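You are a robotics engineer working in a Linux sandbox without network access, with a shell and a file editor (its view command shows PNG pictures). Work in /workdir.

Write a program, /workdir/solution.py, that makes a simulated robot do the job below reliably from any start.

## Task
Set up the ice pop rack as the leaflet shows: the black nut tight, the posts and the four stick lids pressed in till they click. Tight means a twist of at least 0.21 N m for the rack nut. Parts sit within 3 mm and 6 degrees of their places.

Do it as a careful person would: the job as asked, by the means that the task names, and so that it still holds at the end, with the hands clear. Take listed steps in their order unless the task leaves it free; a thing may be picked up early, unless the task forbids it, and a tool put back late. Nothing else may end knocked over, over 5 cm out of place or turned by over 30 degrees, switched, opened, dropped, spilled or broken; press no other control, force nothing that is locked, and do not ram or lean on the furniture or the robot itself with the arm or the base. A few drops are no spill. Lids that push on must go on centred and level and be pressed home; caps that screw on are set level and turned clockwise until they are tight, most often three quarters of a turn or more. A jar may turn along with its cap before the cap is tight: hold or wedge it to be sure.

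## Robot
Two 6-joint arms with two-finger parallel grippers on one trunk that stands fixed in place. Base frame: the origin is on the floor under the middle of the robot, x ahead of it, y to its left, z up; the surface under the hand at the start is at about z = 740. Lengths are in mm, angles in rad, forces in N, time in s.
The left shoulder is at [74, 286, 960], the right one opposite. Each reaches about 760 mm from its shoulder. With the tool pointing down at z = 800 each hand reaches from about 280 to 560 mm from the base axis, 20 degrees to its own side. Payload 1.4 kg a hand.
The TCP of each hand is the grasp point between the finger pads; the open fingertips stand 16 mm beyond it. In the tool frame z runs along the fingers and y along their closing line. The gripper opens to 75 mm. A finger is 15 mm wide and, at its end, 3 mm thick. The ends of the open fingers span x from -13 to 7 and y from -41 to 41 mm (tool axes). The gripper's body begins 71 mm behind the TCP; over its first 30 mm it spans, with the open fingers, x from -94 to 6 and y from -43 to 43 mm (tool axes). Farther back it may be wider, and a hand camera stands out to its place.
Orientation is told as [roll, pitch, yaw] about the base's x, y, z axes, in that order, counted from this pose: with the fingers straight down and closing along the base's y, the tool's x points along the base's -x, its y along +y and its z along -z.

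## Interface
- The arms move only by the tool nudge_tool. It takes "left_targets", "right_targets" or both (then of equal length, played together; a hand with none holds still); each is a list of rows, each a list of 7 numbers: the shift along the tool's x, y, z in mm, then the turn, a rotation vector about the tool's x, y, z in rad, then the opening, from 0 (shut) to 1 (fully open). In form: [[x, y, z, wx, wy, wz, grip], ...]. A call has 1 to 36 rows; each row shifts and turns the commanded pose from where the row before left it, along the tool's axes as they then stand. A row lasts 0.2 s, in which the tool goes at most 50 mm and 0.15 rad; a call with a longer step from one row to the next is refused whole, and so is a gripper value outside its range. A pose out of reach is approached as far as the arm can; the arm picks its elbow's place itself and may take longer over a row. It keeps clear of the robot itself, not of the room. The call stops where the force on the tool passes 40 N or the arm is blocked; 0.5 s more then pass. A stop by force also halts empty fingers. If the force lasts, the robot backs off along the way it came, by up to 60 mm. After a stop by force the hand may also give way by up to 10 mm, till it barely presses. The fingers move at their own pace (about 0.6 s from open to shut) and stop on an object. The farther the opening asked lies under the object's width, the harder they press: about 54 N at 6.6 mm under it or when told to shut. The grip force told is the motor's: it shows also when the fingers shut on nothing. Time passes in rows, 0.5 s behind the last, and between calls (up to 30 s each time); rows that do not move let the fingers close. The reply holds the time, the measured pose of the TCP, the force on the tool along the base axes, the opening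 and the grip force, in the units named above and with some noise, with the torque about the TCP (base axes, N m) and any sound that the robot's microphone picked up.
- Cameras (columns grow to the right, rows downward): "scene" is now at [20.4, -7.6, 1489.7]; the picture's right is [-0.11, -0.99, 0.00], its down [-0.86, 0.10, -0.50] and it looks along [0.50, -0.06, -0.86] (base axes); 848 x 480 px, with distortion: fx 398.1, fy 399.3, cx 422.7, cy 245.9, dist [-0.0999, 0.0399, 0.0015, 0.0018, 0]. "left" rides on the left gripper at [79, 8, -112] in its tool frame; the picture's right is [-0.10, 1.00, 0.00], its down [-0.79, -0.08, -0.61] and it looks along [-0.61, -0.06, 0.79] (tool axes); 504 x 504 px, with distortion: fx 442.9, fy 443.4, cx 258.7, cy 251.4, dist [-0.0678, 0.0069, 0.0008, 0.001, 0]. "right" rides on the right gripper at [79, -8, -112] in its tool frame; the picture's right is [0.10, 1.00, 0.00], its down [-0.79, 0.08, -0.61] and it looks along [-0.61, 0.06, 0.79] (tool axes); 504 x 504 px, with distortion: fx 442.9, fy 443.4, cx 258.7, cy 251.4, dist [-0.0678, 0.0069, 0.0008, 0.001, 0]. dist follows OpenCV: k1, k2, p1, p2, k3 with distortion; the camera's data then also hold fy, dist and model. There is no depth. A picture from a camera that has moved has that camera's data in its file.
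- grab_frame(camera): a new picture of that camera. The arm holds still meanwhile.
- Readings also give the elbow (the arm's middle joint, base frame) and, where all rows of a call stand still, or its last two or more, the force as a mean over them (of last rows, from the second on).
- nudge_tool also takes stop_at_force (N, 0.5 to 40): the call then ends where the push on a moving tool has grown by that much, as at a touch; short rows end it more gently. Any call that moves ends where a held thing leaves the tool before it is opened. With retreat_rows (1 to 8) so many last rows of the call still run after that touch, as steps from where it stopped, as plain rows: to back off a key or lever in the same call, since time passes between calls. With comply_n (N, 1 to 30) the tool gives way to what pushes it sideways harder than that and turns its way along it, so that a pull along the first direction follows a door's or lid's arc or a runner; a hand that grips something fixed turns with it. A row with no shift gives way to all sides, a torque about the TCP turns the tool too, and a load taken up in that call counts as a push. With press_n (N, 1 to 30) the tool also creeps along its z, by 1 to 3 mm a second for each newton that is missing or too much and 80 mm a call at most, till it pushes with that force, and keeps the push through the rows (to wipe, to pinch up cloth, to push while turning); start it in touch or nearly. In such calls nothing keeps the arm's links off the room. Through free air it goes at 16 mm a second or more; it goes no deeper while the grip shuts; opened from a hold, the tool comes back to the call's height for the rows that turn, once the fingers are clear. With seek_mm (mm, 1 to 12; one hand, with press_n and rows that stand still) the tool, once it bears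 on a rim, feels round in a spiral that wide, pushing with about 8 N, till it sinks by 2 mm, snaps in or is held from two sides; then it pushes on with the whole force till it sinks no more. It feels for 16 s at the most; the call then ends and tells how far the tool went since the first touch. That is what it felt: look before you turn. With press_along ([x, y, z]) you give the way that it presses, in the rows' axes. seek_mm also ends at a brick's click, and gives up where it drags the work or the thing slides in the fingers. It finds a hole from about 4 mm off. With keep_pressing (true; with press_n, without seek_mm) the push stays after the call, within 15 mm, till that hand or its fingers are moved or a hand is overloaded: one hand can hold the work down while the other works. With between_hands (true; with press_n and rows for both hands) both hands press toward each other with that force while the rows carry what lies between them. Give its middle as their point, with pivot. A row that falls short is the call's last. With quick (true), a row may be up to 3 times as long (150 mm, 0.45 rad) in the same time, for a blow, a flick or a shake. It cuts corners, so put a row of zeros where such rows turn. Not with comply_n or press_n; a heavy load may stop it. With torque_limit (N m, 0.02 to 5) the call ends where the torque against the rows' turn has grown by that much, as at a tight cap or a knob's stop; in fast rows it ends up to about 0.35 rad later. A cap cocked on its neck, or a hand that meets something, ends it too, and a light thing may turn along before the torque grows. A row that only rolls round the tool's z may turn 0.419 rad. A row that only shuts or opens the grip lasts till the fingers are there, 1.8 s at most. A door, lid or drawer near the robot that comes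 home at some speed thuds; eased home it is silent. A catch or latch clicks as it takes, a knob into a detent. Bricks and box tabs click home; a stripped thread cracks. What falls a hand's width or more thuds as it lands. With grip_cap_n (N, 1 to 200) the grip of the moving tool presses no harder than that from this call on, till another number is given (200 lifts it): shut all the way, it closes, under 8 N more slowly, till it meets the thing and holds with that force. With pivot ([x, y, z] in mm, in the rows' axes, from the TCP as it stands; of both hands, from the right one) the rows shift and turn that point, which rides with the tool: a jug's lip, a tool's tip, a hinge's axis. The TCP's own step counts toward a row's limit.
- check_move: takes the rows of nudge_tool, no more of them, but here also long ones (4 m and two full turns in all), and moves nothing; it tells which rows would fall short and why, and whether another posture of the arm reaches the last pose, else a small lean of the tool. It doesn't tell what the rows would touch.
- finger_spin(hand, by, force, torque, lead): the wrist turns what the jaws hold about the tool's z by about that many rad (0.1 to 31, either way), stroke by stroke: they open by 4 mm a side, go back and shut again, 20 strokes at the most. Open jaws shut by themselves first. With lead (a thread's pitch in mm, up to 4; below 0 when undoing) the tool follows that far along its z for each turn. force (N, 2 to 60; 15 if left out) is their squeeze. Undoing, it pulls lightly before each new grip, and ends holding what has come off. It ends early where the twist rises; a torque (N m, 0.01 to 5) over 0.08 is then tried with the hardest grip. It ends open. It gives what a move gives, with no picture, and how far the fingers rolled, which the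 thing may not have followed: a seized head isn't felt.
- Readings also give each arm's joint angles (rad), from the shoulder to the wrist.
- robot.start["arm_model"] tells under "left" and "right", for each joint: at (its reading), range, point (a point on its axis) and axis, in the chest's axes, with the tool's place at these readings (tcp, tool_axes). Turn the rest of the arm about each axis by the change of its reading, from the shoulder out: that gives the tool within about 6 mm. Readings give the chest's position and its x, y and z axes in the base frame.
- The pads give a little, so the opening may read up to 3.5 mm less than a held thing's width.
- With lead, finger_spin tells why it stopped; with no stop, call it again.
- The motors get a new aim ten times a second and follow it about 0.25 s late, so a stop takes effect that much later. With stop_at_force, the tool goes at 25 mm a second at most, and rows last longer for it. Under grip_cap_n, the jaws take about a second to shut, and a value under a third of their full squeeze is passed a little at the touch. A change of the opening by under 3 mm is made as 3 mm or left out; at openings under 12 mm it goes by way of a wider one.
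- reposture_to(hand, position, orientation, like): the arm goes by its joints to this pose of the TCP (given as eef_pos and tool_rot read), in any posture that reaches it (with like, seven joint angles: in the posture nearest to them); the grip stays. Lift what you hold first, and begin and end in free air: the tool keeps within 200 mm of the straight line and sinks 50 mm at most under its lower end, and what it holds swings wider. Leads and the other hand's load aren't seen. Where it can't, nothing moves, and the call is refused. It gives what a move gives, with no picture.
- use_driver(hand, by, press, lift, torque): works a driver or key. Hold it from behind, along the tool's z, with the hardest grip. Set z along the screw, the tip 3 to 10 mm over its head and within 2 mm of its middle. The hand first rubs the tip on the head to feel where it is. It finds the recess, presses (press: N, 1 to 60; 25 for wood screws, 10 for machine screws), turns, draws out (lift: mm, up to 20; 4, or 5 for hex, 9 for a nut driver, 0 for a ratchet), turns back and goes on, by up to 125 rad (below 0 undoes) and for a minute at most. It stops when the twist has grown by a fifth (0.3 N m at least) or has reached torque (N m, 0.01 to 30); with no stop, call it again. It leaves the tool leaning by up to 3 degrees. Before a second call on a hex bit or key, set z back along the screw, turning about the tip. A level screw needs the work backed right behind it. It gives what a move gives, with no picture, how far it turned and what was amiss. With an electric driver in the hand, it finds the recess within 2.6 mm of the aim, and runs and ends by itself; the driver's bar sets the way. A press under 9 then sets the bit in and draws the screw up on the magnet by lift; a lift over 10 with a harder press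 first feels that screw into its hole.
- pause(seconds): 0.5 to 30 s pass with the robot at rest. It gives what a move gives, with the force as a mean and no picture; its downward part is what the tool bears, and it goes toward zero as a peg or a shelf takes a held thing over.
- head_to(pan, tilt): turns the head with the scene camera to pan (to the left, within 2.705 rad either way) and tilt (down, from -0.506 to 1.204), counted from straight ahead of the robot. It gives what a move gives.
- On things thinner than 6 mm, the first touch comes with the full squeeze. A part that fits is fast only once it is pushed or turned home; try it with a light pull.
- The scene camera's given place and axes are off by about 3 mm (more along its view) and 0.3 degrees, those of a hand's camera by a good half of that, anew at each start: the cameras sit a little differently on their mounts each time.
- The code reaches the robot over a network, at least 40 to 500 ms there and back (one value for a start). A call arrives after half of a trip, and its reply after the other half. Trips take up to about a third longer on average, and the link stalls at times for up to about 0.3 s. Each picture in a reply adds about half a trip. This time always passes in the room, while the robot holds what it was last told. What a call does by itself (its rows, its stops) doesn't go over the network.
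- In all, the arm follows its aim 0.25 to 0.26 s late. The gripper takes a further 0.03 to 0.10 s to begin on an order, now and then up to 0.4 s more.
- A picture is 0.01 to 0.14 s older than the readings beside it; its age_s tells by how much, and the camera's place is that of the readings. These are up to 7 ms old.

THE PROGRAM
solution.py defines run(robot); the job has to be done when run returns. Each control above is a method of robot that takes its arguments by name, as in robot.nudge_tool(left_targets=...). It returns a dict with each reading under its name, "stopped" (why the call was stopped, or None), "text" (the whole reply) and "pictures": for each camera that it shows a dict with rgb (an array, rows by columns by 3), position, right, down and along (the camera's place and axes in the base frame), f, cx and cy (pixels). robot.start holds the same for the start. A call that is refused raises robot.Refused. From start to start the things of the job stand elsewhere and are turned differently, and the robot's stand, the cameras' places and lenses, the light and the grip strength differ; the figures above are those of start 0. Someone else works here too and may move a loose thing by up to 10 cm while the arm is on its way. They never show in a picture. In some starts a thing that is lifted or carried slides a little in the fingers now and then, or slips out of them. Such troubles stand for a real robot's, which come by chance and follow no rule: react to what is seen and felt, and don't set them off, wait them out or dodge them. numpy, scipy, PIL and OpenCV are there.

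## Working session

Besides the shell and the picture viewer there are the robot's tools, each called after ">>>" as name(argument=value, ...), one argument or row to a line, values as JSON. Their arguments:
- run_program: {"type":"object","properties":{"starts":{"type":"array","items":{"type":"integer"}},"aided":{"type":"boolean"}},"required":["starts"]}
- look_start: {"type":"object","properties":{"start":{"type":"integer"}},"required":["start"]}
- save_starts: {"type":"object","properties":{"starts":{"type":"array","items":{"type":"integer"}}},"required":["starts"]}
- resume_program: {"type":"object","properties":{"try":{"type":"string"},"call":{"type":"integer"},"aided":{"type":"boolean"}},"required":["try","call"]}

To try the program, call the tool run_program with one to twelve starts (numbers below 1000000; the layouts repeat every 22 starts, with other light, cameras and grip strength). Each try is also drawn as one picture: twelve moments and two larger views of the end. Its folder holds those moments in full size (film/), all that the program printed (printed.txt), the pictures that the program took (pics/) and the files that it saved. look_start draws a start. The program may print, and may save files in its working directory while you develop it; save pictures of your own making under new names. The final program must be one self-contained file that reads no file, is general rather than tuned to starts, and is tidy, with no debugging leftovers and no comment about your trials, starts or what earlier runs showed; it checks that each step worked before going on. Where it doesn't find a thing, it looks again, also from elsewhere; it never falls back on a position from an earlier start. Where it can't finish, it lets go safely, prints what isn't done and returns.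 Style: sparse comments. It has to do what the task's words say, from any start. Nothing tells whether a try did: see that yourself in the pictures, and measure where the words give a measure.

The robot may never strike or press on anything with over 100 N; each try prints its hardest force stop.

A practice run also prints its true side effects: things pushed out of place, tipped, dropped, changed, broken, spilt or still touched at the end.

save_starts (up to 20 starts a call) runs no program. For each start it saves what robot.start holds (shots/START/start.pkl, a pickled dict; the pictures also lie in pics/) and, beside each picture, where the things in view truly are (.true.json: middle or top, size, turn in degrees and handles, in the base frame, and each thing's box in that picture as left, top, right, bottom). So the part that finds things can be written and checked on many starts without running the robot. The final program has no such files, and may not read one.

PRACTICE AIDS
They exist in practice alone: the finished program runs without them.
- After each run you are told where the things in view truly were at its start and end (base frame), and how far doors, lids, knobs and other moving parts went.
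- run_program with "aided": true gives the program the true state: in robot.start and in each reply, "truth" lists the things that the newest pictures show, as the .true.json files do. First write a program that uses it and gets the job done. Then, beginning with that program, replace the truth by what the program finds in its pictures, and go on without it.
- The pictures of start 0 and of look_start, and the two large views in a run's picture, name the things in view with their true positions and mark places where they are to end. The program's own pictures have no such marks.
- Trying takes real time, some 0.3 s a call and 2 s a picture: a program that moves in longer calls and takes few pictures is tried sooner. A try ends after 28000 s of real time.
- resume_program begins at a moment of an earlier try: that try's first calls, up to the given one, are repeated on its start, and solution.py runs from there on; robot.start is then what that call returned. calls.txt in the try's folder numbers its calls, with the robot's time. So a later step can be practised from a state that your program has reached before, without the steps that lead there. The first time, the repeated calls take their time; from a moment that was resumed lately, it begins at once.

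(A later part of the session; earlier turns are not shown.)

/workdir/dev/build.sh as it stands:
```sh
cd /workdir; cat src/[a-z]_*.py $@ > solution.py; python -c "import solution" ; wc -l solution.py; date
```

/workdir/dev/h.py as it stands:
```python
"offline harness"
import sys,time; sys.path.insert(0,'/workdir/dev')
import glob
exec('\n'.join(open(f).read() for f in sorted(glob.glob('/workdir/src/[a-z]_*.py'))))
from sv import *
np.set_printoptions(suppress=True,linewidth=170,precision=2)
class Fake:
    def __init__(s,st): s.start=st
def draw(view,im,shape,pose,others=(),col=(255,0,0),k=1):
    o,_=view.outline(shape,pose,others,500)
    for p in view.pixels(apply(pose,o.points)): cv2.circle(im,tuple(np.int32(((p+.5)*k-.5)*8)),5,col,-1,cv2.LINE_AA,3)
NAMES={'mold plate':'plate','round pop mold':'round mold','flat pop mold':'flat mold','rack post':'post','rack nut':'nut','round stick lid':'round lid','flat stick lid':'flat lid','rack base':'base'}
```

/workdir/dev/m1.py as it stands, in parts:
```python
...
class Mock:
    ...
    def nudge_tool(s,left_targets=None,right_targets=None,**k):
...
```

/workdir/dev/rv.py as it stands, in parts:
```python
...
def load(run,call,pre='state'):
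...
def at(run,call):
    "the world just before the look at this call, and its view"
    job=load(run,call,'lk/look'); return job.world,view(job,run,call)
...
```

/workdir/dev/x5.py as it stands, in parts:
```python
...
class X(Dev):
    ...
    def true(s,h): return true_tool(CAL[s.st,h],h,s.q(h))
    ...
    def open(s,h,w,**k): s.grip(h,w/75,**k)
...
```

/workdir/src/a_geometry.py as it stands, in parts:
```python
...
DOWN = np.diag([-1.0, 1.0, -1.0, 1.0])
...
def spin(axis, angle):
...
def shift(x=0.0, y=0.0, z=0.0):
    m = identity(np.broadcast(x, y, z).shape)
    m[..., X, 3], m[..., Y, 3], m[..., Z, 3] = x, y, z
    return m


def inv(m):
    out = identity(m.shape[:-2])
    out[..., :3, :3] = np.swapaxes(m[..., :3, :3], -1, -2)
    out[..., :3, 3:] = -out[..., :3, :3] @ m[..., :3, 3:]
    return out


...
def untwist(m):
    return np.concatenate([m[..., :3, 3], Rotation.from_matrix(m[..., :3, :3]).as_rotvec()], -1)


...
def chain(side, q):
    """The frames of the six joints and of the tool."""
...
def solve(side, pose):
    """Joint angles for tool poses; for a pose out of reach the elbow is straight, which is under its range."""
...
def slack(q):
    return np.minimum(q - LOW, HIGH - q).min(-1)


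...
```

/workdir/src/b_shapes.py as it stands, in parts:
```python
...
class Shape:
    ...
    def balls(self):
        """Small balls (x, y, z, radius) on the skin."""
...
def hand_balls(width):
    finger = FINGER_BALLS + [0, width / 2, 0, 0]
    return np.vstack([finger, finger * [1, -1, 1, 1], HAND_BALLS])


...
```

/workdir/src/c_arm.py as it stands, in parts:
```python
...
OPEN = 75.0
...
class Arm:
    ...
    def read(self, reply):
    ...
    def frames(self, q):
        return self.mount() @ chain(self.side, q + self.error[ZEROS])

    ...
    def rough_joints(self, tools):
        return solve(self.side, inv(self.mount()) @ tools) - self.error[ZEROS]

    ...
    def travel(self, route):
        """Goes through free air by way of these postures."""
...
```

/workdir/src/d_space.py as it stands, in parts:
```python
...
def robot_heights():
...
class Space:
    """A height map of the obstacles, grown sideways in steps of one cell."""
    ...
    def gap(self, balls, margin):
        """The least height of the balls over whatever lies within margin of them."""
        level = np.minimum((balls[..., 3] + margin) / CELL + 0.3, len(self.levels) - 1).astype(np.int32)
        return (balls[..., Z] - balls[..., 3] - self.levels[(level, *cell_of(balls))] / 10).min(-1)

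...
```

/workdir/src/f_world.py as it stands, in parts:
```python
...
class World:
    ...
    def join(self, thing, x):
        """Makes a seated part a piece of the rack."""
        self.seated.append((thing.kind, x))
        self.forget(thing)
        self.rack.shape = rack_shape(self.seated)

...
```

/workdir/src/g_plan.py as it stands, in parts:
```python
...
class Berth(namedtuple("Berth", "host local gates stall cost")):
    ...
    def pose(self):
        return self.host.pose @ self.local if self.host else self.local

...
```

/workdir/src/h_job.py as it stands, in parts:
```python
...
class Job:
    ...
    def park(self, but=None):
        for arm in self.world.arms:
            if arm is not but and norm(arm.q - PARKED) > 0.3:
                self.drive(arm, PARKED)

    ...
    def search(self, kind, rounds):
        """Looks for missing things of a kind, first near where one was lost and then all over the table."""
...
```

```bash
cd /workdir; grep -n "ARM_BALLS" -A8 src/b_shapes.py | head -40; grep -n "def hand_balls" -A22 src/b_shapes.py; cd dev; cat > q3.py <<'EOF'
from rv import *
import collections
np.set_printoptions(suppress=True, linewidth=220, precision=0)
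out = pickle.load(open('/workdir/runs/024_start76/probe.pkl','rb'))
w, v = at("023_start76", 357); arm = w.arms[1]; arm.error = np.zeros_like(arm.error)
space = Space(robot_heights())
why = collections.Counter()
for path, text in out:
    m = re.search(r'\(row (\d+): ([^;]*);', text)
    why[m[2] if m else text[:40]] += 1
print(why)
rows = []
for path, text in out:
    m = re.search(r'\(row (\d+): ([^;]*);', text)
    if m and 'body' in m[2]:
        k = int(m[1]) - 1
        b = arm.balls(path[k], hand_balls(OPEN))
        g = space.gap(b[:, None], 0); g2 = space.gap(b[:, None], 20); i = g.argmin(); j = g2.argmin()
        fr = chain(-1, path[k])
        print(k, np.round(path[k] * 57.3), 'gap0 %.0f ball %d' % (g[i], i), b[i], 'gap20 %.0f ball %d' % (g2[j], j), b[j], 'J4', fr[3][:3, 3], 'W', fr[4][:3,3])
EOF
python q3.py | head -120
```

```text
244:ARM_BALLS = ((2, (150, 0, 55), 34), (2, (200, 0, 60), 34), (3, (0, 0, 0), 42), (3, (66, 0, -WRIST_DROP), 36))
245-
246-
247-def hand_balls(width):
248-    finger = FINGER_BALLS + [0, width / 2, 0, 0]
249-    return np.vstack([finger, finger * [1, -1, 1, 1], HAND_BALLS])
250-
251-
252-def carry(pose, balls):
247:def hand_balls(width):
248-    finger = FINGER_BALLS + [0, width / 2, 0, 0]
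249-    return np.vstack([finger, finger * [1, -1, 1, 1], HAND_BALLS])
250-
251-
252-def carry(pose, balls):
253-    points = apply(pose, balls[:, :3])
254-    return np.concatenate([points, np.broadcast_to(balls[:, 3:], points.shape[:-1] + (1,))], -1)
255-
256-
Counter({'every row is in reach': 280, "the arm would meet the robot's body": 20})
35 [ 49. -12. 141.  77. 124. -98.] gap0 46 ball 83 [ 170. -204.  915.   11.] gap20 -57 ball 41 [ 125. -275.  964.   11.] J4 [ 187. -154. 1112.] W [ 165. -178. 1045.]
33 [ 25. -41. 133.  76. 124.  14.] gap0 34 ball 4 [  56. -307. 1061.   17.] gap20 34 ball 4 [  56. -307. 1061.   17.] J4 [ 145. -261. 1211.] W [ 159. -254. 1139.]
32 [ 83.  15. 144. -25. 156. 104.] gap0 5 ball 4 [ 95. 100. 880.  17.] gap20 -634 ball 2 [  87.  -69. 1008.   42.] J4 [  87.  -69. 1008.] W [ 94. -16. 957.]
35 [ 28.  -5. 163.   1. 132.  72.] gap0 -51 ball 4 [ 180. -168.  824.   17.] gap20 -51 ball 4 [ 180. -168.  824.   17.] J4 [ 188. -233. 1019.] W [ 211. -220.  949.]
35 [ 32.  16. 155.  11. 113. -86.] gap0 14 ball 47 [ 305. -271.  756.    2.] gap20 -85 ball 41 [ 179. -226.  784.   11.] J4 [ 222. -197.  982.] W [ 220. -198.  908.]
35 [ 79.  -1. 145.  16. 141.  20.] gap0 2 ball 46 [160. -63. 872.  11.] gap20 -10 ball 34 [183. -68. 855.   7.] J4 [ 101.  -96. 1061.] W [106. -72. 991.]
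30 [ 27.  11. 134.  78. 149.  18.] gap0 143 ball 41 [ 266. -287.  895.   11.] gap20 22 ball 4 [ 142. -282. 1049.   17.] J4 [ 291. -182. 1051.] W [ 246. -205.  997.]
34 [ 68.  21. 141. -37. 106. -68.] gap0 30 ball 113 [178.  49. 903.  15.] gap20 -15 ball 41 [183.  77. 854.  11.] J4 [152. -72. 992.] W [174. -15. 949.]
34 [ 89. -46. 154.  61. 122. -80.] gap0 52 ball 41 [  77. -218.  921.   11.] gap20 -100 ball 41 [  77. -218.  921.   11.] J4 [  61. -219. 1125.] W [  61. -204. 1052.]
35 [ 43.   7. 144.  16.  71. 111.] gap0 -10 ball 82 [170. -69. 857.   9.] gap20 -51 ball 47 [176. -52. 809.   2.] J4 [ 225. -149. 1038.] W [ 237. -138.  966.]
34 [ 38. -10. 160.  18. 116. -29.] gap0 48 ball 5 [ 219. -259.  789.    2.] gap20 -36 ball 40 [ 189. -251.  830.    9.] J4 [ 178. -208. 1038.] W [ 190. -198.  966.]
30 [ 36.  -9. 133.  71. 140.  24.] gap0 6 ball 4 [ 110. -269. 1033.   17.] gap20 6 ball 4 [ 110. -269. 1033.   17.] J4 [ 233. -174. 1134.] W [ 217. -185. 1062.]
35 [ 64. -52. 163.  30. 138.  38.] gap0 26 ball 4 [  79. -222.  901.   17.] gap20 -126 ball 4 [  79. -222.  901.   17.] J4 [  88. -244. 1093.] W [ 108. -202. 1035.]
35 [ 39.  26. 150. -29.  41. 112.] gap0 -34 ball 55 [165.   9. 826.   2.] gap20 -55 ball 72 [187. -38. 809.   7.] J4 [ 225. -165.  958.] W [ 256. -139.  896.]
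35 [ 44.  -3. 162.   6. 103. -48.] gap0 19 ball 8 [ 208. -231.  761.    2.] gap20 -61 ball 40 [ 184. -224.  806.    9.] J4 [ 169. -196. 1016.] W [ 183. -183.  945.]
27 [-26. -12. 136.  66.  44.  -6.] gap0 9 ball 4 [ 114. -308. 1036.   17.] gap20 9 ball 4 [ 114. -308. 1036.   17.] J4 [ 240. -389. 1133.] W [ 229. -383. 1060.]
35 [ 43.   1. 143.  60. 166.   8.] gap0 0 ball 4 [ 129. -290. 1027.   17.] gap20 0 ball 4 [ 129. -290. 1027.   17.] J4 [ 217. -151. 1059.] W [ 195. -172.  992.]
35 [ 29.  14. 152.  10.  74.  59.] gap0 4 ball 47 [ 179. -166.  746.    2.] gap20 -114 ball 47 [ 179. -166.  746.    2.] J4 [ 238. -202.  994.] W [ 243. -199.  920.]
34 [-23. -22. 135.  67.  78. -10.] gap0 13 ball 4 [  90. -335. 1040.   17.] gap20 13 ball 4 [  90. -335. 1040.   17.] J4 [ 216. -367. 1164.] W [ 216. -367. 1090.]
35 [ 16. -54. 144.  69. 118.  88.] gap0 66 ball 111 [ 132. -278. 1107.   31.] gap20 -47 ball 88 [ 135. -300.  974.   11.] J4 [ 109. -287. 1173.] W [ 134. -280. 1104.]
```

```bash
cd /workdir; sed -n 225,246p src/b_shapes.py; head -c 3000 runs/024_start76/printed.txt; cd dev; cat > q4.py <<'EOF'
from rv import *
np.set_printoptions(suppress=True, linewidth=220, precision=0)
w, v = at("023_start76", 357); arm = w.arms[1]; true = arm.error.copy()
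print(np.round(true[:3],1), np.degrees(true[3:12]).round(1).tolist())
space = Space(robot_heights())
q = np.array([1.36, 0.697, 2.314, -1.367, 2.708, 0.111]); front = np.array([1.221, 0.764, 2.169, -1.312, 2.57, 0.085])
for err in (true, 0 * true):
    arm.error = err
    for s in (0, 0.5, 0.75, 1):
        qq = front + s * (q - front)
        b = arm.balls(qq, hand_balls(OPEN))
        print(s, [(m, round(float(space.gap(b, m))), int(space.gap(b[:, None], m).argmin())) for m in (0, 7, 14, 25)], b[:5].round().tolist(), b[-3:].round().tolist())
EOF
python q4.py
```

```text
                   (-62, -100, 26)], float)
PAD, CAMERA = np.array([0.0, 0.0, 10.0]), np.array([79.0, 0.0, -112.0])


def finger_balls():
    balls = []
    for z in (14.5, 10, 4, -3, -12, -23, -36, -51):
        back, thickness = (np.interp(-z, -FINGER[:, 0], FINGER[:, k]) for k in (1, 2))
        r = thickness / 2
        count = int((8 - back) / max(7, 2 * r)) + 2
        balls += [(x, r, z, r) for x in np.linspace(back + r, 8 - r, count)]
    return np.array(balls)


FINGER_BALLS = finger_balls()
HAND_BALLS = np.array(
    [(x, y, -74, 12) for x in (-84, -63, -42, -21, -1) for y in (-35, -12, 12, 35)]
    + [(-44, 0, z, 31) for z in (-112, -140, -170)] + [(-80, y, -98, 15) for y in (-18, 18)]
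    + [(x, 0, -122, 9) for x in (0, 20, 40, 60)] + [(88, 0, -122, 9)], float)
ARM_BALLS = ((2, (150, 0, 55), 34), (2, (200, 0, 60), 34), (3, (0, 0, 0), 42), (3, (66, 0, -WRIST_DROP), 36))


direct right hand would fall short: row 20, 21, 22, 23, 24, 25, 26, 27, 28, 29, 30 (row 20: the arm would meet the robot's body; short by 8.0 mm and 0.035 rad; no clear posture reaches the last pose from here; it does with the tool turned by [0.017, -0.017, 0.262] rad about the base axes)
base right hand would fall short: row 20 (row 20: the arm would meet the robot's body; short by 4.0 mm and 0.0 rad; no clear posture reaches the last pose from here; it does with the tool turned by [0.017, -0.017, 0.262] rad about the base axes)
0 [ 1.56   0.697  2.314 -1.367  2.708  0.111] right hand would fall short: row 20, 21, 22, 23, 24, 25, 26, 27, 28 (row 20: the arm would meet the robot's body; short by 4.0 mm and 0.0 rad; no clear posture reaches the last pose from here)
1 [ 1.16   0.697  2.314 -1.367  2.708  0.111] right hand would fall short: row 20 (row 20: the arm would meet the robot's body; short by 4.0 mm and 0.0 rad; another posture of the arm reaches the last pose)
2 [ 1.36   0.897  2.314 -1.367  2.708  0.111] right hand would fall short: row 20, 24, 25, 26, 27, 28 (row 20: the arm would meet the robot's body; short by 4.0 mm and 0.0 rad; no clear posture reaches the last pose from here; it does with the tool turned by [-0.052, 0.419, 0.314] rad about the base axes)
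3 [ 1.36   0.497  2.314 -1.367  2.708  0.111] right hand would fall short: row 20, 21, 22, 23, 24, 25, 26, 27, 28 (row 20: the arm would meet the robot's body; short by 4.0 mm and 0.0 rad; another posture of the arm reaches the last pose)
4 [ 1.36   0.697  2.514 -1.367  2.708  0.111] right hand would fall short: row 20, 25, 26, 27, 28 (row 20: the arm would meet the robot's body; short by 4.0 mm and 0.0 rad; no clear posture reaches the last pose from here; it does with the tool turned by [0.017, 0.035, 0.262] rad about the base axes)
5 [ 1.36   0.697  2.114 -1.367  2.708  0.111] right hand would fall short: row 20, 21, 22 (row 20: the arm would meet the robot's body; short by 4.0 mm and 0.0 rad; another posture of the arm reaches the last pose)
6 [ 1.36   0.697  2.314 -1.167  2.708  0.111] right hand would fall short: row 20 (row 20: the arm would meet the robot's body; short by 4.0 mm and 0.0 rad; no clear posture reaches the last pose from here; it does with the tool turned by [0.017, 0.035, 0.262] rad about the base axes)
7 [ 1.36   0.697  2.314 -1.567  2.708  0.111] right hand would fall short: row 20, 21, 22, 23, 24, 25, 26, 27, 28 (row 20: the arm would meet the robot's body; short by 4.0 mm and 0.0 rad; no clear posture reaches the last pose from here; it does with the tool turned by [-0.122, 0.489, 0.122] rad about the base axes)
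8 [ 1.36   0.697  2.314 -1.367  2.908  0.111] right hand would fall short: row 20 (row 20: the arm would meet the robot's body; short by 4.0 mm and 0.0 rad; no clear posture reaches the last pose from here)
9 [ 1.36   0.697  2.314 -1.367  2.508  0.111] right hand would fall short: row 20, 21, 24, 25, 26 (row 20: the arm would meet the robot's body;[ 3. -2. -2.] [-0.3, -1.1, -0.1, -0.2, 0.2, -0.2, 0.7, -2.5, -0.4]
0 [(0, 22, 2), (7, 22, 2), (14, 22, 2), (25, 22, 2)] [[162.0, -31.0, 1013.0, 34.0], [168.0, -17.0, 966.0, 34.0], [172.0, -9.0, 922.0, 42.0], [198.0, 65.0, 983.0, 36.0], [240.0, 66.0, 784.0, 17.0]] [[239.0, 73.0, 833.0, 9.0], [238.0, 74.0, 813.0, 9.0], [238.0, 74.0, 785.0, 9.0]]
0.5 [(0, 23, 2), (7, 23, 2), (14, 23, 2), (25, 23, 2)] [[139.0, -36.0, 1016.0, 34.0], [144.0, -24.0, 967.0, 34.0], [147.0, -16.0, 923.0, 42.0], [168.0, 59.0, 984.0, 36.0], [209.0, 60.0, 785.0, 17.0]] [[209.0, 67.0, 833.0, 9.0], [208.0, 67.0, 813.0, 9.0], [207.0, 68.0, 785.0, 9.0]]
0.75 [(0, 24, 2), (7, 24, 2), (14, 24, 2), (25, -90, 4)] [[128.0, -40.0, 1017.0, 34.0], [132.0, -28.0, 968.0, 34.0], [135.0, -21.0, 924.0, 42.0], [153.0, 55.0, 984.0, 36.0], [195.0, 56.0, 785.0, 17.0]] [[194.0, 63.0, 833.0, 9.0], [194.0, 63.0, 813.0, 9.0], [193.0, 63.0, 785.0, 9.0]]
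1 [(0, -90, 4), (7, -90, 4), (14, -90, 4), (25, -90, 4)] [[118.0, -43.0, 1018.0, 34.0], [121.0, -32.0, 969.0, 34.0], [123.0, -27.0, 925.0, 42.0], [139.0, 51.0, 984.0, 36.0], [181.0, 51.0, 785.0, 17.0]] [[180.0, 58.0, 834.0, 9.0], [180.0, 58.0, 814.0, 9.0], [179.0, 58.0, 786.0, 9.0]]
0 [(0, 23, 2), (7, 23, 2), (14, 23, 2), (25, 23, 2)] [[159.0, -30.0, 1015.0, 34.0], [164.0, -16.0, 967.0, 34.0], [167.0, -7.0, 923.0, 42.0], [193.0, 66.0, 986.0, 36.0], [232.0, 69.0, 786.0, 17.0]] [[232.0, 75.0, 835.0, 9.0], [232.0, 76.0, 815.0, 9.0], [231.0, 77.0, 787.0, 9.0]]
0.5 [(0, 25, 2), (7, 25, 2), (14, 25, 2), (25, -88, 4)] [[136.0, -35.0, 1018.0, 34.0], [140.0, -22.0, 970.0, 34.0], [142.0, -15.0, 925.0, 42.0], [164.0, 60.0, 987.0, 36.0], [202.0, 63.0, 787.0, 17.0]] [[202.0, 69.0, 836.0, 9.0], [202.0, 70.0, 816.0, 9.0], [201.0, 71.0, 788.0, 9.0]]
0.75 [(0, 26, 2), (7, 26, 2), (14, -87, 4), (25, -87, 4)] [[126.0, -38.0, 1019.0, 34.0], [129.0, -26.0, 971.0, 34.0], [130.0, -20.0, 926.0, 42.0], [149.0, 56.0, 987.0, 36.0], [188.0, 59.0, 788.0, 17.0]] [[188.0, 65.0, 836.0, 9.0], [187.0, 65.0, 816.0, 9.0], [186.0, 66.0, 788.0, 9.0]]
1 [(0, -87, 4), (7, -87, 4), (14, -87, 4), (25, -87, 4)] [[115.0, -42.0, 1021.0, 34.0], [118.0, -31.0, 972.0, 34.0], [119.0, -25.0, 927.0, 42.0], [135.0, 52.0, 988.0, 36.0], [174.0, 54.0, 788.0, 17.0]] [[174.0, 60.0, 837.0, 9.0], [173.0, 60.0, 817.0, 9.0], [172.0, 61.0, 789.0, 9.0]]
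```

```bash
cd /workdir; cat src/g_plan.py
```

```text
# ---------------------------------------------------------------- planning

APPROACH, HOVER = 60.0, 10.0

# Where the jaws may close on a part: turn of the closing line, width, height on the part's axis,
# how far the fingertips reach past that, and a cost.
ALONG, ACROSS = 0.0, np.pi / 2
GRIPS = {
    "post": [(ALONG, 17.6, 48, 8, 0), (ALONG, 17.6, 60, 8, 0), (ALONG, 17.6, 70, 8, 0.4)]
    + [(ALONG, 17.6, height, 4, 1) for height in (25, 60)],
    "nut": [(ALONG, 29, 15, 8, 0), (ALONG, 29, 16, 4, 1), (ALONG, 29, 10, 6, 1.5)],
    "round mold": [(ALONG, 40, 83, 8, 0), (ALONG, 40, 84, 4, 1.5), (ALONG, 30.3, 50, 6, 1), (ALONG, 27, 20, 6, 1.5)],
    "flat mold": [(ALONG, 47.4, 83, 8, 0), (ACROSS, 30, 83, 8, 0), (ALONG, 47.4, 84, 4, 1.5), (ACROSS, 30, 84, 4, 1.5),
                  (ALONG, 37.6, 50, 5, 1), (ACROSS, 20.5, 50, 8, 1),
                  (ALONG, 35.3, 20, 4, 1.5), (ACROSS, 17.8, 20, 8, 1.5)],
    "round lid": [(ALONG, 14, height, 5, 0) for height in (24, 32, 41)]
    + [(ALONG, 6.2, -22, 8, 1), (ALONG, 6.2, -36, 4, 2)],
    "flat lid": [(ACROSS, 8, height, 5, 0) for height in (24, 32, 41)]
    + [(ALONG, 17.8, height, 5, 0.7) for height in (24, 32, 41)]
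    + [(ALONG, 10, -22, 8, 1), (ALONG, 10, -36, 4, 2), (ACROSS, 3, -24, 8, 2)],
}
END_ON = {"post": 5, "round mold": 1.5, "flat mold": 1.5}  # the cost of seeing a part only from its end
# Crooked ways of coming at a part, which the closing jaws then turn into line.
SKEWS = about(PAD, twist(np.transpose(lattice([0], [0], [0], [0, -0.42, 0.42], [0], [0, -0.42, 0.42]))))

Grasps = namedtuple("Grasps", "poses widths costs")


class Berth(namedtuple("Berth", "host local gates stall cost")):
    """A pose in which a part may be let go: on a host thing, or on the table."""

    @property
    def pose(self):
        return self.host.pose @ self.local if self.host else self.local

    @property
    def hover(self):
        return self.gates[0] + HOVER + 6

    def holds(self, thing):
        """Whether the part is in this berth, if only loosely."""
        x, y, z = apply(inv(self.pose), thing.middle()) - thing.shape.middle
        return np.hypot(x, y) < 9 and z < self.gates[0] - 2 and lean(inv(self.pose) @ thing.place()) < rad(20)


def seat_berth(rack, kind, x, cost=0.0):
    seat = SEATS[kind]
    return Berth(rack, shift(x, 0, seat.z + seat.drop), seat.gates, seat.stall, cost)


FINISHED = rack_shape([(kind, x) for kind, seat in SEATS.items() for x in seat.xs])


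def symmetries(kind):
    count = 24 if is_round(kind) else 2
    return spin(Z, np.arange(count) * 2 * np.pi / count)


def pinch(turn, height, pitch, past):
    """The tool's pose in a part's frame when the fingertips reach so far past a point on the part's axis."""
    return spin(Z, turn) @ shift(z=height) @ spin(Y, pitch) @ DOWN @ shift(z=past - FINGER[0, 0])


def plate_grasps():
    """Through its holes, at its end, or across its width; a shallow grip stays above its underside."""
    lengthwise, crosswise = (-ACROSS, ACROSS), (0, np.pi)
    for x, width, turns, shallow, cost in ((80, 23, lengthwise, False, 0), (135.3, 41.5, lengthwise, False, 1.5),
                                           (40, 56, crosswise, False, 2), (120, 56, crosswise, False, 3),
                                           (80, 23, lengthwise, True, 4)):
        for turn in turns:
            for pitch in 0.145 * np.arange(-6, 7):
                past = 1.5 - 8 * abs(np.sin(pitch)) if shallow else 5
                costs = np.r_[cost + abs(abs(pitch) - 0.4), np.full(len(SKEWS) - 1, np.inf)]
                yield shift(x=x) @ pinch(turn, 2.5, pitch, past), width, costs


def part_grasps(kind):
    shape = SHAPES[kind]
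    for turn, width, height, past, cost in GRIPS[kind]:
        others = np.array([not b.z0 < height < b.z1 for b in shape.blocks if not b.hole])
        jaws = [carry(shift(z=-np.arange(0.0, 50, 12)), hand_balls(width + play)).reshape(-1, 4) for play in (14, 26)]
        for pitch in rad(np.arange(-150, 151, 10)):
            pose = pinch(turn, height, pitch, past)
            closed = shape.clearance(carry(pose, hand_balls(width)))[others]
            if closed.min() > 0.8 and shape.clearance(carry(pose, jaws[0])).min() > 2:
                crooked = np.where(shape.clearance(carry(pose @ SKEWS[1:], jaws[1])).min(-1) > 2, 14, np.inf)
                end_on = abs(unit(apply(pose, CAMERA) - shape.middle)[Z]) > np.cos(rad(18))
                yield pose, width, cost + 0.5 * min(pitch**2, 3) + end_on * END_ON.get(kind, 0) + np.r_[0, crooked]


@cache
def grasps(kind):
    """The ways to hold a part, each in all its symmetric forms and with a cost for each skew."""
    poses, widths, costs = map(np.array, zip(*(plate_grasps() if kind == "plate" else part_grasps(kind))))
    return Grasps(symmetries(kind) @ poses[:, None], widths, costs)


def leverage(kind, grasp):
    """The cost of pressing a part home with the soft wrist standing off its axis."""
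    return (kind in CLICKING) * (norm(apply(grasp, WRIST - [0, 0, WRIST_DROP])[..., :2], axis=-1) / 70) ** 2


def rate(arm, space, tools, width, lift, play=7.0, reserve=1):
    """What it costs to come to these tool poses with the jaws play mm wider than width, and to lift from them.

    With reserve, some room is kept for a part that will not lie in the hand quite as planned.
    """
    costs = np.full(len(tools), np.inf)
    lifts = shift(z=lift + np.zeros(len(tools)))
    q = arm.rough_joints(np.array([tools, tools @ shift(z=-APPROACH), lifts @ tools]))
    room = slack(q).min(0)
    hands = (np.vstack([hand_balls(width + play) - [0, 0, back, 0] for back in (0, 12, 32)]),
             hand_balls(OPEN) + [0, 0, 0, 3], hand_balls(width))
    usable = np.nonzero(room > 0.035 * (1 + reserve))[0]
    for k in np.array_split(usable, len(usable) // 400 + 1) if len(usable) else ():
        balls = np.concatenate([arm.balls(joints[k], hand) for joints, hand in zip(q, hands)], 1)
        for margin, cost in ((1.5 * reserve - 1, 2.5), (3, 0.6), (6, 0.0)):
            free = space.gap(balls, margin) > min(margin, 3)
            k, balls = k[free], balls[free]
            costs[k] = cost + 5 * np.maximum(0.3 - room[k], 0)
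    return costs


def free_spots(world, space, radius):
    x, y = lattice(np.arange(max(world.rack.middle()[X] - 130, 250), world.rack.middle()[X] + 220, 45),
                   world.rack.middle()[Y] + np.arange(-600, 601, 45))
    points = np.c_[x, y, np.full(len(x), TABLE)]
    centres = np.vstack([ring(r) for r in np.arange(radius - 20, 0, -35)] + [[0, 0]])
    disc = np.c_[centres, np.full(centres.shape, (21, 20))]
    return points[space.gap(carry(shift(*points.T), disc), 5) > 0]


class Plan:
    """The cheapest way to take a part to a berth, regrasping it on the way if need be."""

    def __init__(self, world, thing, taboo, finished=False):
        self.world, self.thing, self.taboo = world, thing, taboo
        self.space, self.grasps = world.space([thing], FINISHED if finished else None), grasps(thing.kind)
        start, lift = thing.grounded()[None], np.array([self.lift()])
        self.picks = np.array([self.table(start, lift, 0.65, skew)[0] for skew in range(len(SKEWS))])
        self.cost = np.inf

    def solve(self, goal, spare=(), aside=False):
        """With aside, the part is only to be put out of the way, where it can be fetched later."""
        self.berths, self.aside = [goal], aside
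        if np.isinf(self.picks.min()):
            return self
        self.tables = self.berth_tables([goal]) + leverage(self.thing.kind, self.grasps.poses[:, 0])
        self.untried = [lambda: list(spare), self.stands, self.beds]
        if aside:
            self.space = self.world.space([self.thing], FINISHED)
        for enough in (6, 12, 0):
            self.widen()
            total = self.picks + self.onward()[..., None]
            self.cost = total.min()
            if self.cost < enough:
                break
        k, a, c, s = np.unravel_index(total.argmin(), total.shape)
        self.arm, self.grasp, self.width = self.world.arms[a], self.grasps.poses[c, s], self.grasps.widths[c]
        self.skew = int(k)
        return self

    def widen(self):
        """Takes in the next sort of berths, and reckons the cost of going on from each berth."""
        more = self.untried.pop(0)()
        self.berths += more
        self.tables = np.concatenate([self.tables, self.berth_tables(more)])
        costs = np.array([berth.cost for berth in self.berths])
        self.to_go = np.r_[0, np.full(len(costs) - 1, np.inf)]
        for _ in range(4):
            self.to_go[1:] = ((self.tables + self.onward()).min((1, 2)) + costs)[1:]
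        if self.aside:
            on_rack = [berth.host is self.world.rack for berth in self.berths]
            self.to_go = np.where(on_rack, np.inf, np.minimum(self.to_go, costs + 20) / 2)

    def onward(self):
        """The cost of getting to the goal, by the arm and the grasp that hold the part."""
        return (self.tables + self.to_go[:, None, None]).min(0)

    def tool(self):
        return self.thing.grounded() @ self.grasp @ SKEWS[self.skew]

    def lift(self):
        """How far the part has to rise to come free."""
        if "lid" in self.thing.kind and lean(self.thing.pose) < 0.5:
            return 57 + HOVER
        return 76 + HOVER if self.thing.middle()[Z] > TABLE + 56 and "mold" in self.thing.kind else 25.0

    def table(self, poses, lifts, slant, skew=0):
        """Costs by pose, arm, grasp and symmetric form; slant limits how far the closing line dips."""
        forms, own = self.grasps.poses @ SKEWS[skew], self.grasps.costs[:, skew] / 2
        dips = np.einsum("nk,cskj->ncsj", np.float32(poses[:, Z, :3]), np.float32(forms[..., :3, Y:3]))
        fair = (np.abs(dips[..., 0]) < slant) & (dips[..., 1] < 0.2) & np.isfinite(own)[:, None]
        costs = np.full((len(poses), 2, *fair.shape[1:]), np.inf, np.float32)
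        for a, arm in enumerate(self.world.arms):
            near = norm(poses[:, :3, 3] - shoulder(arm.side), axis=1) < 850
            for width in set(self.grasps.widths):
                n, c, s = np.nonzero(fair & near[:, None, None] & (self.grasps.widths == width)[:, None])
                if len(n):
                    costs[n, a, c, s] = (self.rate(arm, poses[n] @ forms[c, s], width + 12 * (skew > 0), lifts[n])
                                         + own[c] + 2 * np.abs(dips[n, c, s, 0]))
        return costs

    def rate(self, arm, tools, width, lift, reserve=1):
        costs = rate(arm, self.space, tools, width, lift, reserve=reserve)
        for failed_arm, failed in self.taboo:
            distance, angle = apart(failed, tools)
            costs += (failed_arm is arm) * 2.5 * np.exp(-(distance / 30) ** 2 - (angle / 0.3) ** 2)
        return costs

    def berth_tables(self, berths):
        poses = np.array([berth.pose for berth in berths]).reshape(-1, 4, 4)
        return self.table(poses, np.array([berth.hover + 4 for berth in berths]), 0.1).min(-1)

    def table_berths(self, rest, turns, radius, cost):
        kind, spots = self.thing.kind, free_spots(self.world, self.space, radius)
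        spots = spots[::len(spots) // 30 + 1]
        costs = cost + self.world.brink(spots) + lean(rest) * is_round(kind)
        if self.aside:
            costs += np.maximum(200 - norm(spots - self.thing.middle(), axis=1), 0) / 25
        rest = shift(*apply(rest, self.thing.shape.middle) * [-1, -1, 0]) @ rest
        return [Berth(None, shift(*spot) @ spin(Z, turn) @ rest, (5,), 7, cost)
                for spot, cost in zip(spots, costs) for turn in headings(kind, rest, turns)]

    def stands(self):
        """Berths that leave the part upright."""
        kind, world = self.thing.kind, self.world
        if kind in ("nut", "round mold", "flat mold"):
            return self.table_berths(np.eye(4), 8, 45, 3)
        berths = [Berth(host, local, (depth,), 4, 3.5 + world.brink((host.pose @ local)[:3, 3]))
                  for host, local, depth in world.holders(kind)]
        return [berth for berth in berths if not world.in_the_way(self.thing.shape, berth.pose, self.thing)]

    def beds(self):
        """Berths that leave the part lying; a nut that is upside down rocks the last bit of the way by itself."""
        kind = self.thing.kind
        if kind == "plate":
            return []
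        rest = max((rest for rest in rests(kind) if lean(rest) < 2.6), key=lambda rest: lean(rest) + abs(rest[Z, X]))
        if kind == "nut" and lean(self.thing.place()) > 2.6:
            rest = on_plane(kind, spin(Y, rad(15)) @ rest)
        return self.table_berths(rest, 12, 62, 4.5)

    def berth_for(self):
        """The best berth for the part as the arm really holds it, turned to suit; and whether it is the goal."""
        thing, forms = self.thing, symmetries(self.thing.kind)
        usable = np.nonzero(np.isfinite(self.to_go))[0]
        tools = np.array([self.berths[k].pose for k in usable])[:, None] @ forms @ inv(thing.pose)
        lifts = np.repeat([self.berths[k].hover for k in usable], len(forms))
        costs = self.rate(self.arm, tools.reshape(-1, 4, 4), self.width, lifts, 0).reshape(len(usable), -1)
        travel = norm(self.arm.rough_joints(tools) - self.arm.q, axis=-1)
        costs += np.where(np.abs(tools[..., Z, Y]) < 0.3, 0.2 * travel, np.inf)
        costs += np.where(usable, self.to_go[usable], leverage(thing.kind, inv(thing.pose)))[:, None]
        if np.isinf(costs.min()) and self.untried:
            self.widen()
            return self.berth_for()
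        if np.isinf(costs.min()):
            raise Setback(f"there is no place for the {thing.kind} as it is held")
        k, s = np.unravel_index(costs.argmin(), costs.shape)
        berth = self.berths[usable[k]]
        return berth._replace(local=berth.local @ forms[s]), usable[k] == 0
```

```bash
cd /workdir; cat > dev/x9.py <<'EOF'


import pickle
np.set_printoptions(suppress=True, linewidth=200, precision=3)
def run(robot):
    job = Job(robot); w = job.world
    job.park()
    arm = w.arms[1]
    def rows(poses):
        steps = untwist(inv(np.array([arm.command, *poses[:-1]])) @ poses)
        return [[*s, arm.opening / OPEN] for s in steps.tolist()]
    rng = np.random.default_rng(1); out = []; space = Space(robot_heights()); err = arm.error.copy(); arm.error *= 0
    home = np.array([0.5, 0.3, 1.45, 0.6, np.pi / 2, 0])
    arm.travel([home]); n = 0
    while n < 260:
        down = n % 3 == 2
        tool = shift(rng.uniform(120, 420), rng.uniform(-200, 120), rng.uniform(750, 1000 if down else 880)) @ spin(Z, rng.uniform(-3.2, 3.2)) @ spin(Y, rng.uniform(-1.7, 1.7)) @ DOWN
        way = np.array([0, 0, -1] if down else [-1, 0, 0])
        line = shift(*(np.arange(0, 64, 4.0)[:, None] * way).T) @ tool
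        qs = solve(-1, line)
        if slack(qs).min() < 0.05: continue
        path = np.linspace(home, qs[0], 21)[1:]
        if space.gap(arm.balls(path, hand_balls(OPEN)), 25).min() < (25 if down else 0) or space.gap(arm.balls(qs[-3], hand_balls(OPEN)), 0) > 0: continue
        if arm.balls(qs, hand_balls(OPEN))[..., Z].min() < 750: continue
        n += 1
        try: text = robot.check_move(right_targets=rows(np.r_[chain(-1, path)[:, 6], line[1:]]))["text"]
        except robot.Refused as e: text = "REFUSED " + str(e)
        out.append((line, way, text))
    pickle.dump(out, open("probe.pkl", "wb"))
    arm.error = err
    q = np.array([1.36, 0.697, 2.314, -1.367, 2.708, 0.111])
    high = np.array([q[0], 0.1, 1.45, 0.9, np.pi / 2, q[5]])
    front = np.array([1.221, 0.764, 2.169, -1.312, 2.57, 0.085]); up = arm.rough_joints(shift(z=110) @ arm.frames(front)[6])
    arm.opening = 22; arm.travel([up, front])
    def go(poses):
        r = robot.nudge_tool(right_targets=rows(poses)); arm.read(r); arm.command = arm.pose
        print(arm.pose[:3, 3], repr(r["stopped"]), " | ".join(l for l in r["text"].split("\n") if not l.startswith(("left", "right_", "chest", "head")))[:420])
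    go(arm.pose @ shift(z=-np.arange(15.0, 91, 15)))
    arm.opening = OPEN
    go(shift(z=np.arange(15.0, 91, 15)) @ arm.pose)
    go(shift(x=np.arange(5.0, 16, 5)) @ arm.pose)
    go(shift(z=np.arange(15.0, 91, 15)) @ arm.pose)
EOF
sh dev/build.sh dev/x9.py
```

```text
2439 solution.py
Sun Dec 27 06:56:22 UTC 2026
```

>>> run_program(
  starts=[76],
)

```text
start 76: the program ran to its end; ended at 63 s after 268 calls; force stops 0; side effects: none; picture: runs/025_start76/film.png
truly, at the start (base frame, mm): mold plate middle [501.0, 44.0, 756.0], turned -92.0 degrees; round pop mold middle [469.0, 404.0, 792.0], turned 36.0 degrees; round pop mold middle [439.0, 546.0, 757.0], turned 137.0 degrees; flat pop mold middle [211.0, 356.0, 784.0], turned -163.0 degrees; flat pop mold middle [455.0, 264.0, 784.0], turned 85.0 degrees; rack post middle [323.0, 476.0, 793.0], turned -100.0 degrees; rack post middle [314.0, 427.0, 793.0], turned -100.0 degrees; rack nut middle [227.0, 201.0, 751.0], turned -89.0 degrees; round stick lid middle [516.0, -178.0, 762.0], turned 124.0 degrees; round stick lid middle [204.0, -187.0, 763.0], turned -140.0 degrees; flat stick lid middle [512.0, -337.0, 758.0], turned 87.0 degrees; flat stick lid middle [361.0, -363.0, 765.0], turned 31.0 degrees; lid board middle [370.0, -308.0, 773.0], turned -87.0 degrees; mold board middle [393.0, 413.0, 755.0], turned -100.0 degrees; rack base middle [370.0, 50.0, 793.0], turned -90.0 degrees; plate rest middle [501.0, 44.0, 747.0], turned -92.0 degrees
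truly, at the end (base frame, mm): mold plate middle [501.0, 44.0, 756.0], turned -92.0 degrees; round pop mold middle [469.0, 404.0, 792.0], turned 36.0 degrees; round pop mold middle [439.0, 546.0, 757.0], turned 137.0 degrees; flat pop mold middle [211.0, 356.0, 784.0], turned -163.0 degrees; flat pop mold middle [455.0, 264.0, 784.0], turned 85.0 degrees; rack post middle [323.0, 476.0, 793.0], turned -100.0 degrees; rack post middle [314.0, 427.0, 793.0], turned -100.0 degrees; rack nut middle [227.0, 201.0, 751.0], turned -89.0 degrees; round stick lid middle [516.0, -178.0, 762.0], turned 124.0 degrees; flat stick lid middle [512.0, -337.0, 758.0], turned 87.0 degrees; rack base middle [370.0, 50.0, 793.0], turned -90.0 degrees; plate rest middle [501.0, 44.0, 747.0], turned -92.0 degrees; mold board middle [393.0, 413.0, 755.0], turned -100.0 degrees; ice pop rack leaflet middle [672.0, 25.0, 873.0], turned -87.0 degrees
[296.4  89.4 871.6] None time: 58.6 | right hand out of reach, approached as far as the arm can: row 4 (row 4: the arm would meet the robot's body; short by 4.0 mm and 0.0 rad) | right joints allow a turn about the tool's z of: [0.0, -1.047]
[296.5  88.7 872.9] None time: 60.0 | right hand out of reach, approached as far as the arm can: row 1 (row 1: the arm would meet the robot's body; short by 16.0 mm and 0.0 rad) | right joints allow a turn about the tool's z of: [0.0, -1.047]
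[313.8  88.4 874.3] None time: 61.2 | right joints allow a turn about the tool's z of: [0.873, -1.047]
[312.1  90.1 961.6] None time: 63.1 | right joints allow a turn about the tool's z of: [1.92, -2.094]
```

```bash
cd /workdir/dev; cat > q3.py <<'EOF'
from rv import *
import collections
np.set_printoptions(suppress=True, linewidth=220, precision=0)
out = pickle.load(open('/workdir/runs/025_start76/probe.pkl','rb'))
w, v = at("023_start76", 357); arm = w.arms[1]; arm.error = np.zeros_like(arm.error)
res = {0: [], 1: []}
for line, way, text in out:
    m = re.search(r'\(row (\d+): ([^;]*); short by ([\d.]+)', text)
    if not m: k, pose = 99, line[-1]
    else:
        k = int(m[1]) - 20
        if k <= 0 or 'body' not in m[2]: print('early', k, m[2]); continue
        pose = shift(*(-float(m[3]) * way)) @ line[k]
    b = arm.balls(solve(-1, pose), hand_balls(OPEN))
    d = np.hypot(np.maximum(b[:, 0] - 164, 0), np.maximum(b[:, 2] - 858, 0)) + np.minimum(np.maximum(b[:, 0] - 164, b[:, 2] - 858), 0) - b[:, 3]
    res[int(way[2] != 0)].append((d.min(), d.argmin(), k, *b[d.argmin()]))
for j in res:
    a = np.array(res[j]); print('down' if j else 'back', len(a), 'not stopped', (a[:, 2] == 99).sum()); a = a[a[:, 2] != 99]
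    print(np.percentile(a[:, 0], [5, 25, 50, 75, 90, 100])); print(a[np.argsort(-a[:, 0])][:14])
EOF
python q3.py
```

```text
early 0 the arm would meet the robot's body
back 173 not stopped 9
[-7. -2. -1.  1.  4. 10.]
[[  10.   41.   12.  185. -107.  790.   11.]
 [   9.   41.    6.  184.  -76.  802.   11.]
 [   8.  108.   11.  184. -163.  852.   12.]
 [   7.   88.    9.  183.  -46.  848.   11.]
 [   7.   41.    5.  182.  -41.  820.   11.]
 [   7.   41.   10.  182.  -71.  784.   11.]
 [   6.   41.    9.  181.  -45.  780.   11.]
 [   6.   41.   11.  181. -100.  827.   11.]
 [   6.   41.    8.  181.   41.  803.   11.]
 [   5.   46.    6.  181. -168.  856.   11.]
 [   5.   88.   11.  180.  -57.  832.   11.]
 [   5.   41.    9.  180.   34.  840.   11.]
 [   5.   41.    9.  180.    4.  845.   11.]
 [   5.   46.    7.  180. -139.  856.   11.]]
down 86 not stopped 6
[-8. -3. -1.  1.  1.  3.]
[[   3.    8.   13.  128.  -39.  863.    2.]
 [   2.   47.   13.  154.  -27.  862.    2.]
 [   2.    8.    9.  160.  -61.  861.    2.]
 [   2.   50.    8.  138. -192.  861.    2.]
 [   2.    8.   13.  150.    9.  861.    2.]
 [   2.    5.   11.  130.   82.  861.    2.]
 [   2.   47.    7.  105.  -64.  861.    2.]
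 [   2.    5.    9.  114.  -34.  861.    2.]
 [   1.   47.    8.  131. -133.  861.    2.]
 [   1.    8.   11.  135.   39.  861.    2.]
 [   1.    5.   12.  133.  -96.  861.    2.]
 [   1.    5.   12.  152. -135.  861.    2.]
 [   1.    7.   10.  166.   79.  859.    2.]
 [   1.    8.   12.  164. -199.  861.    2.]]
```

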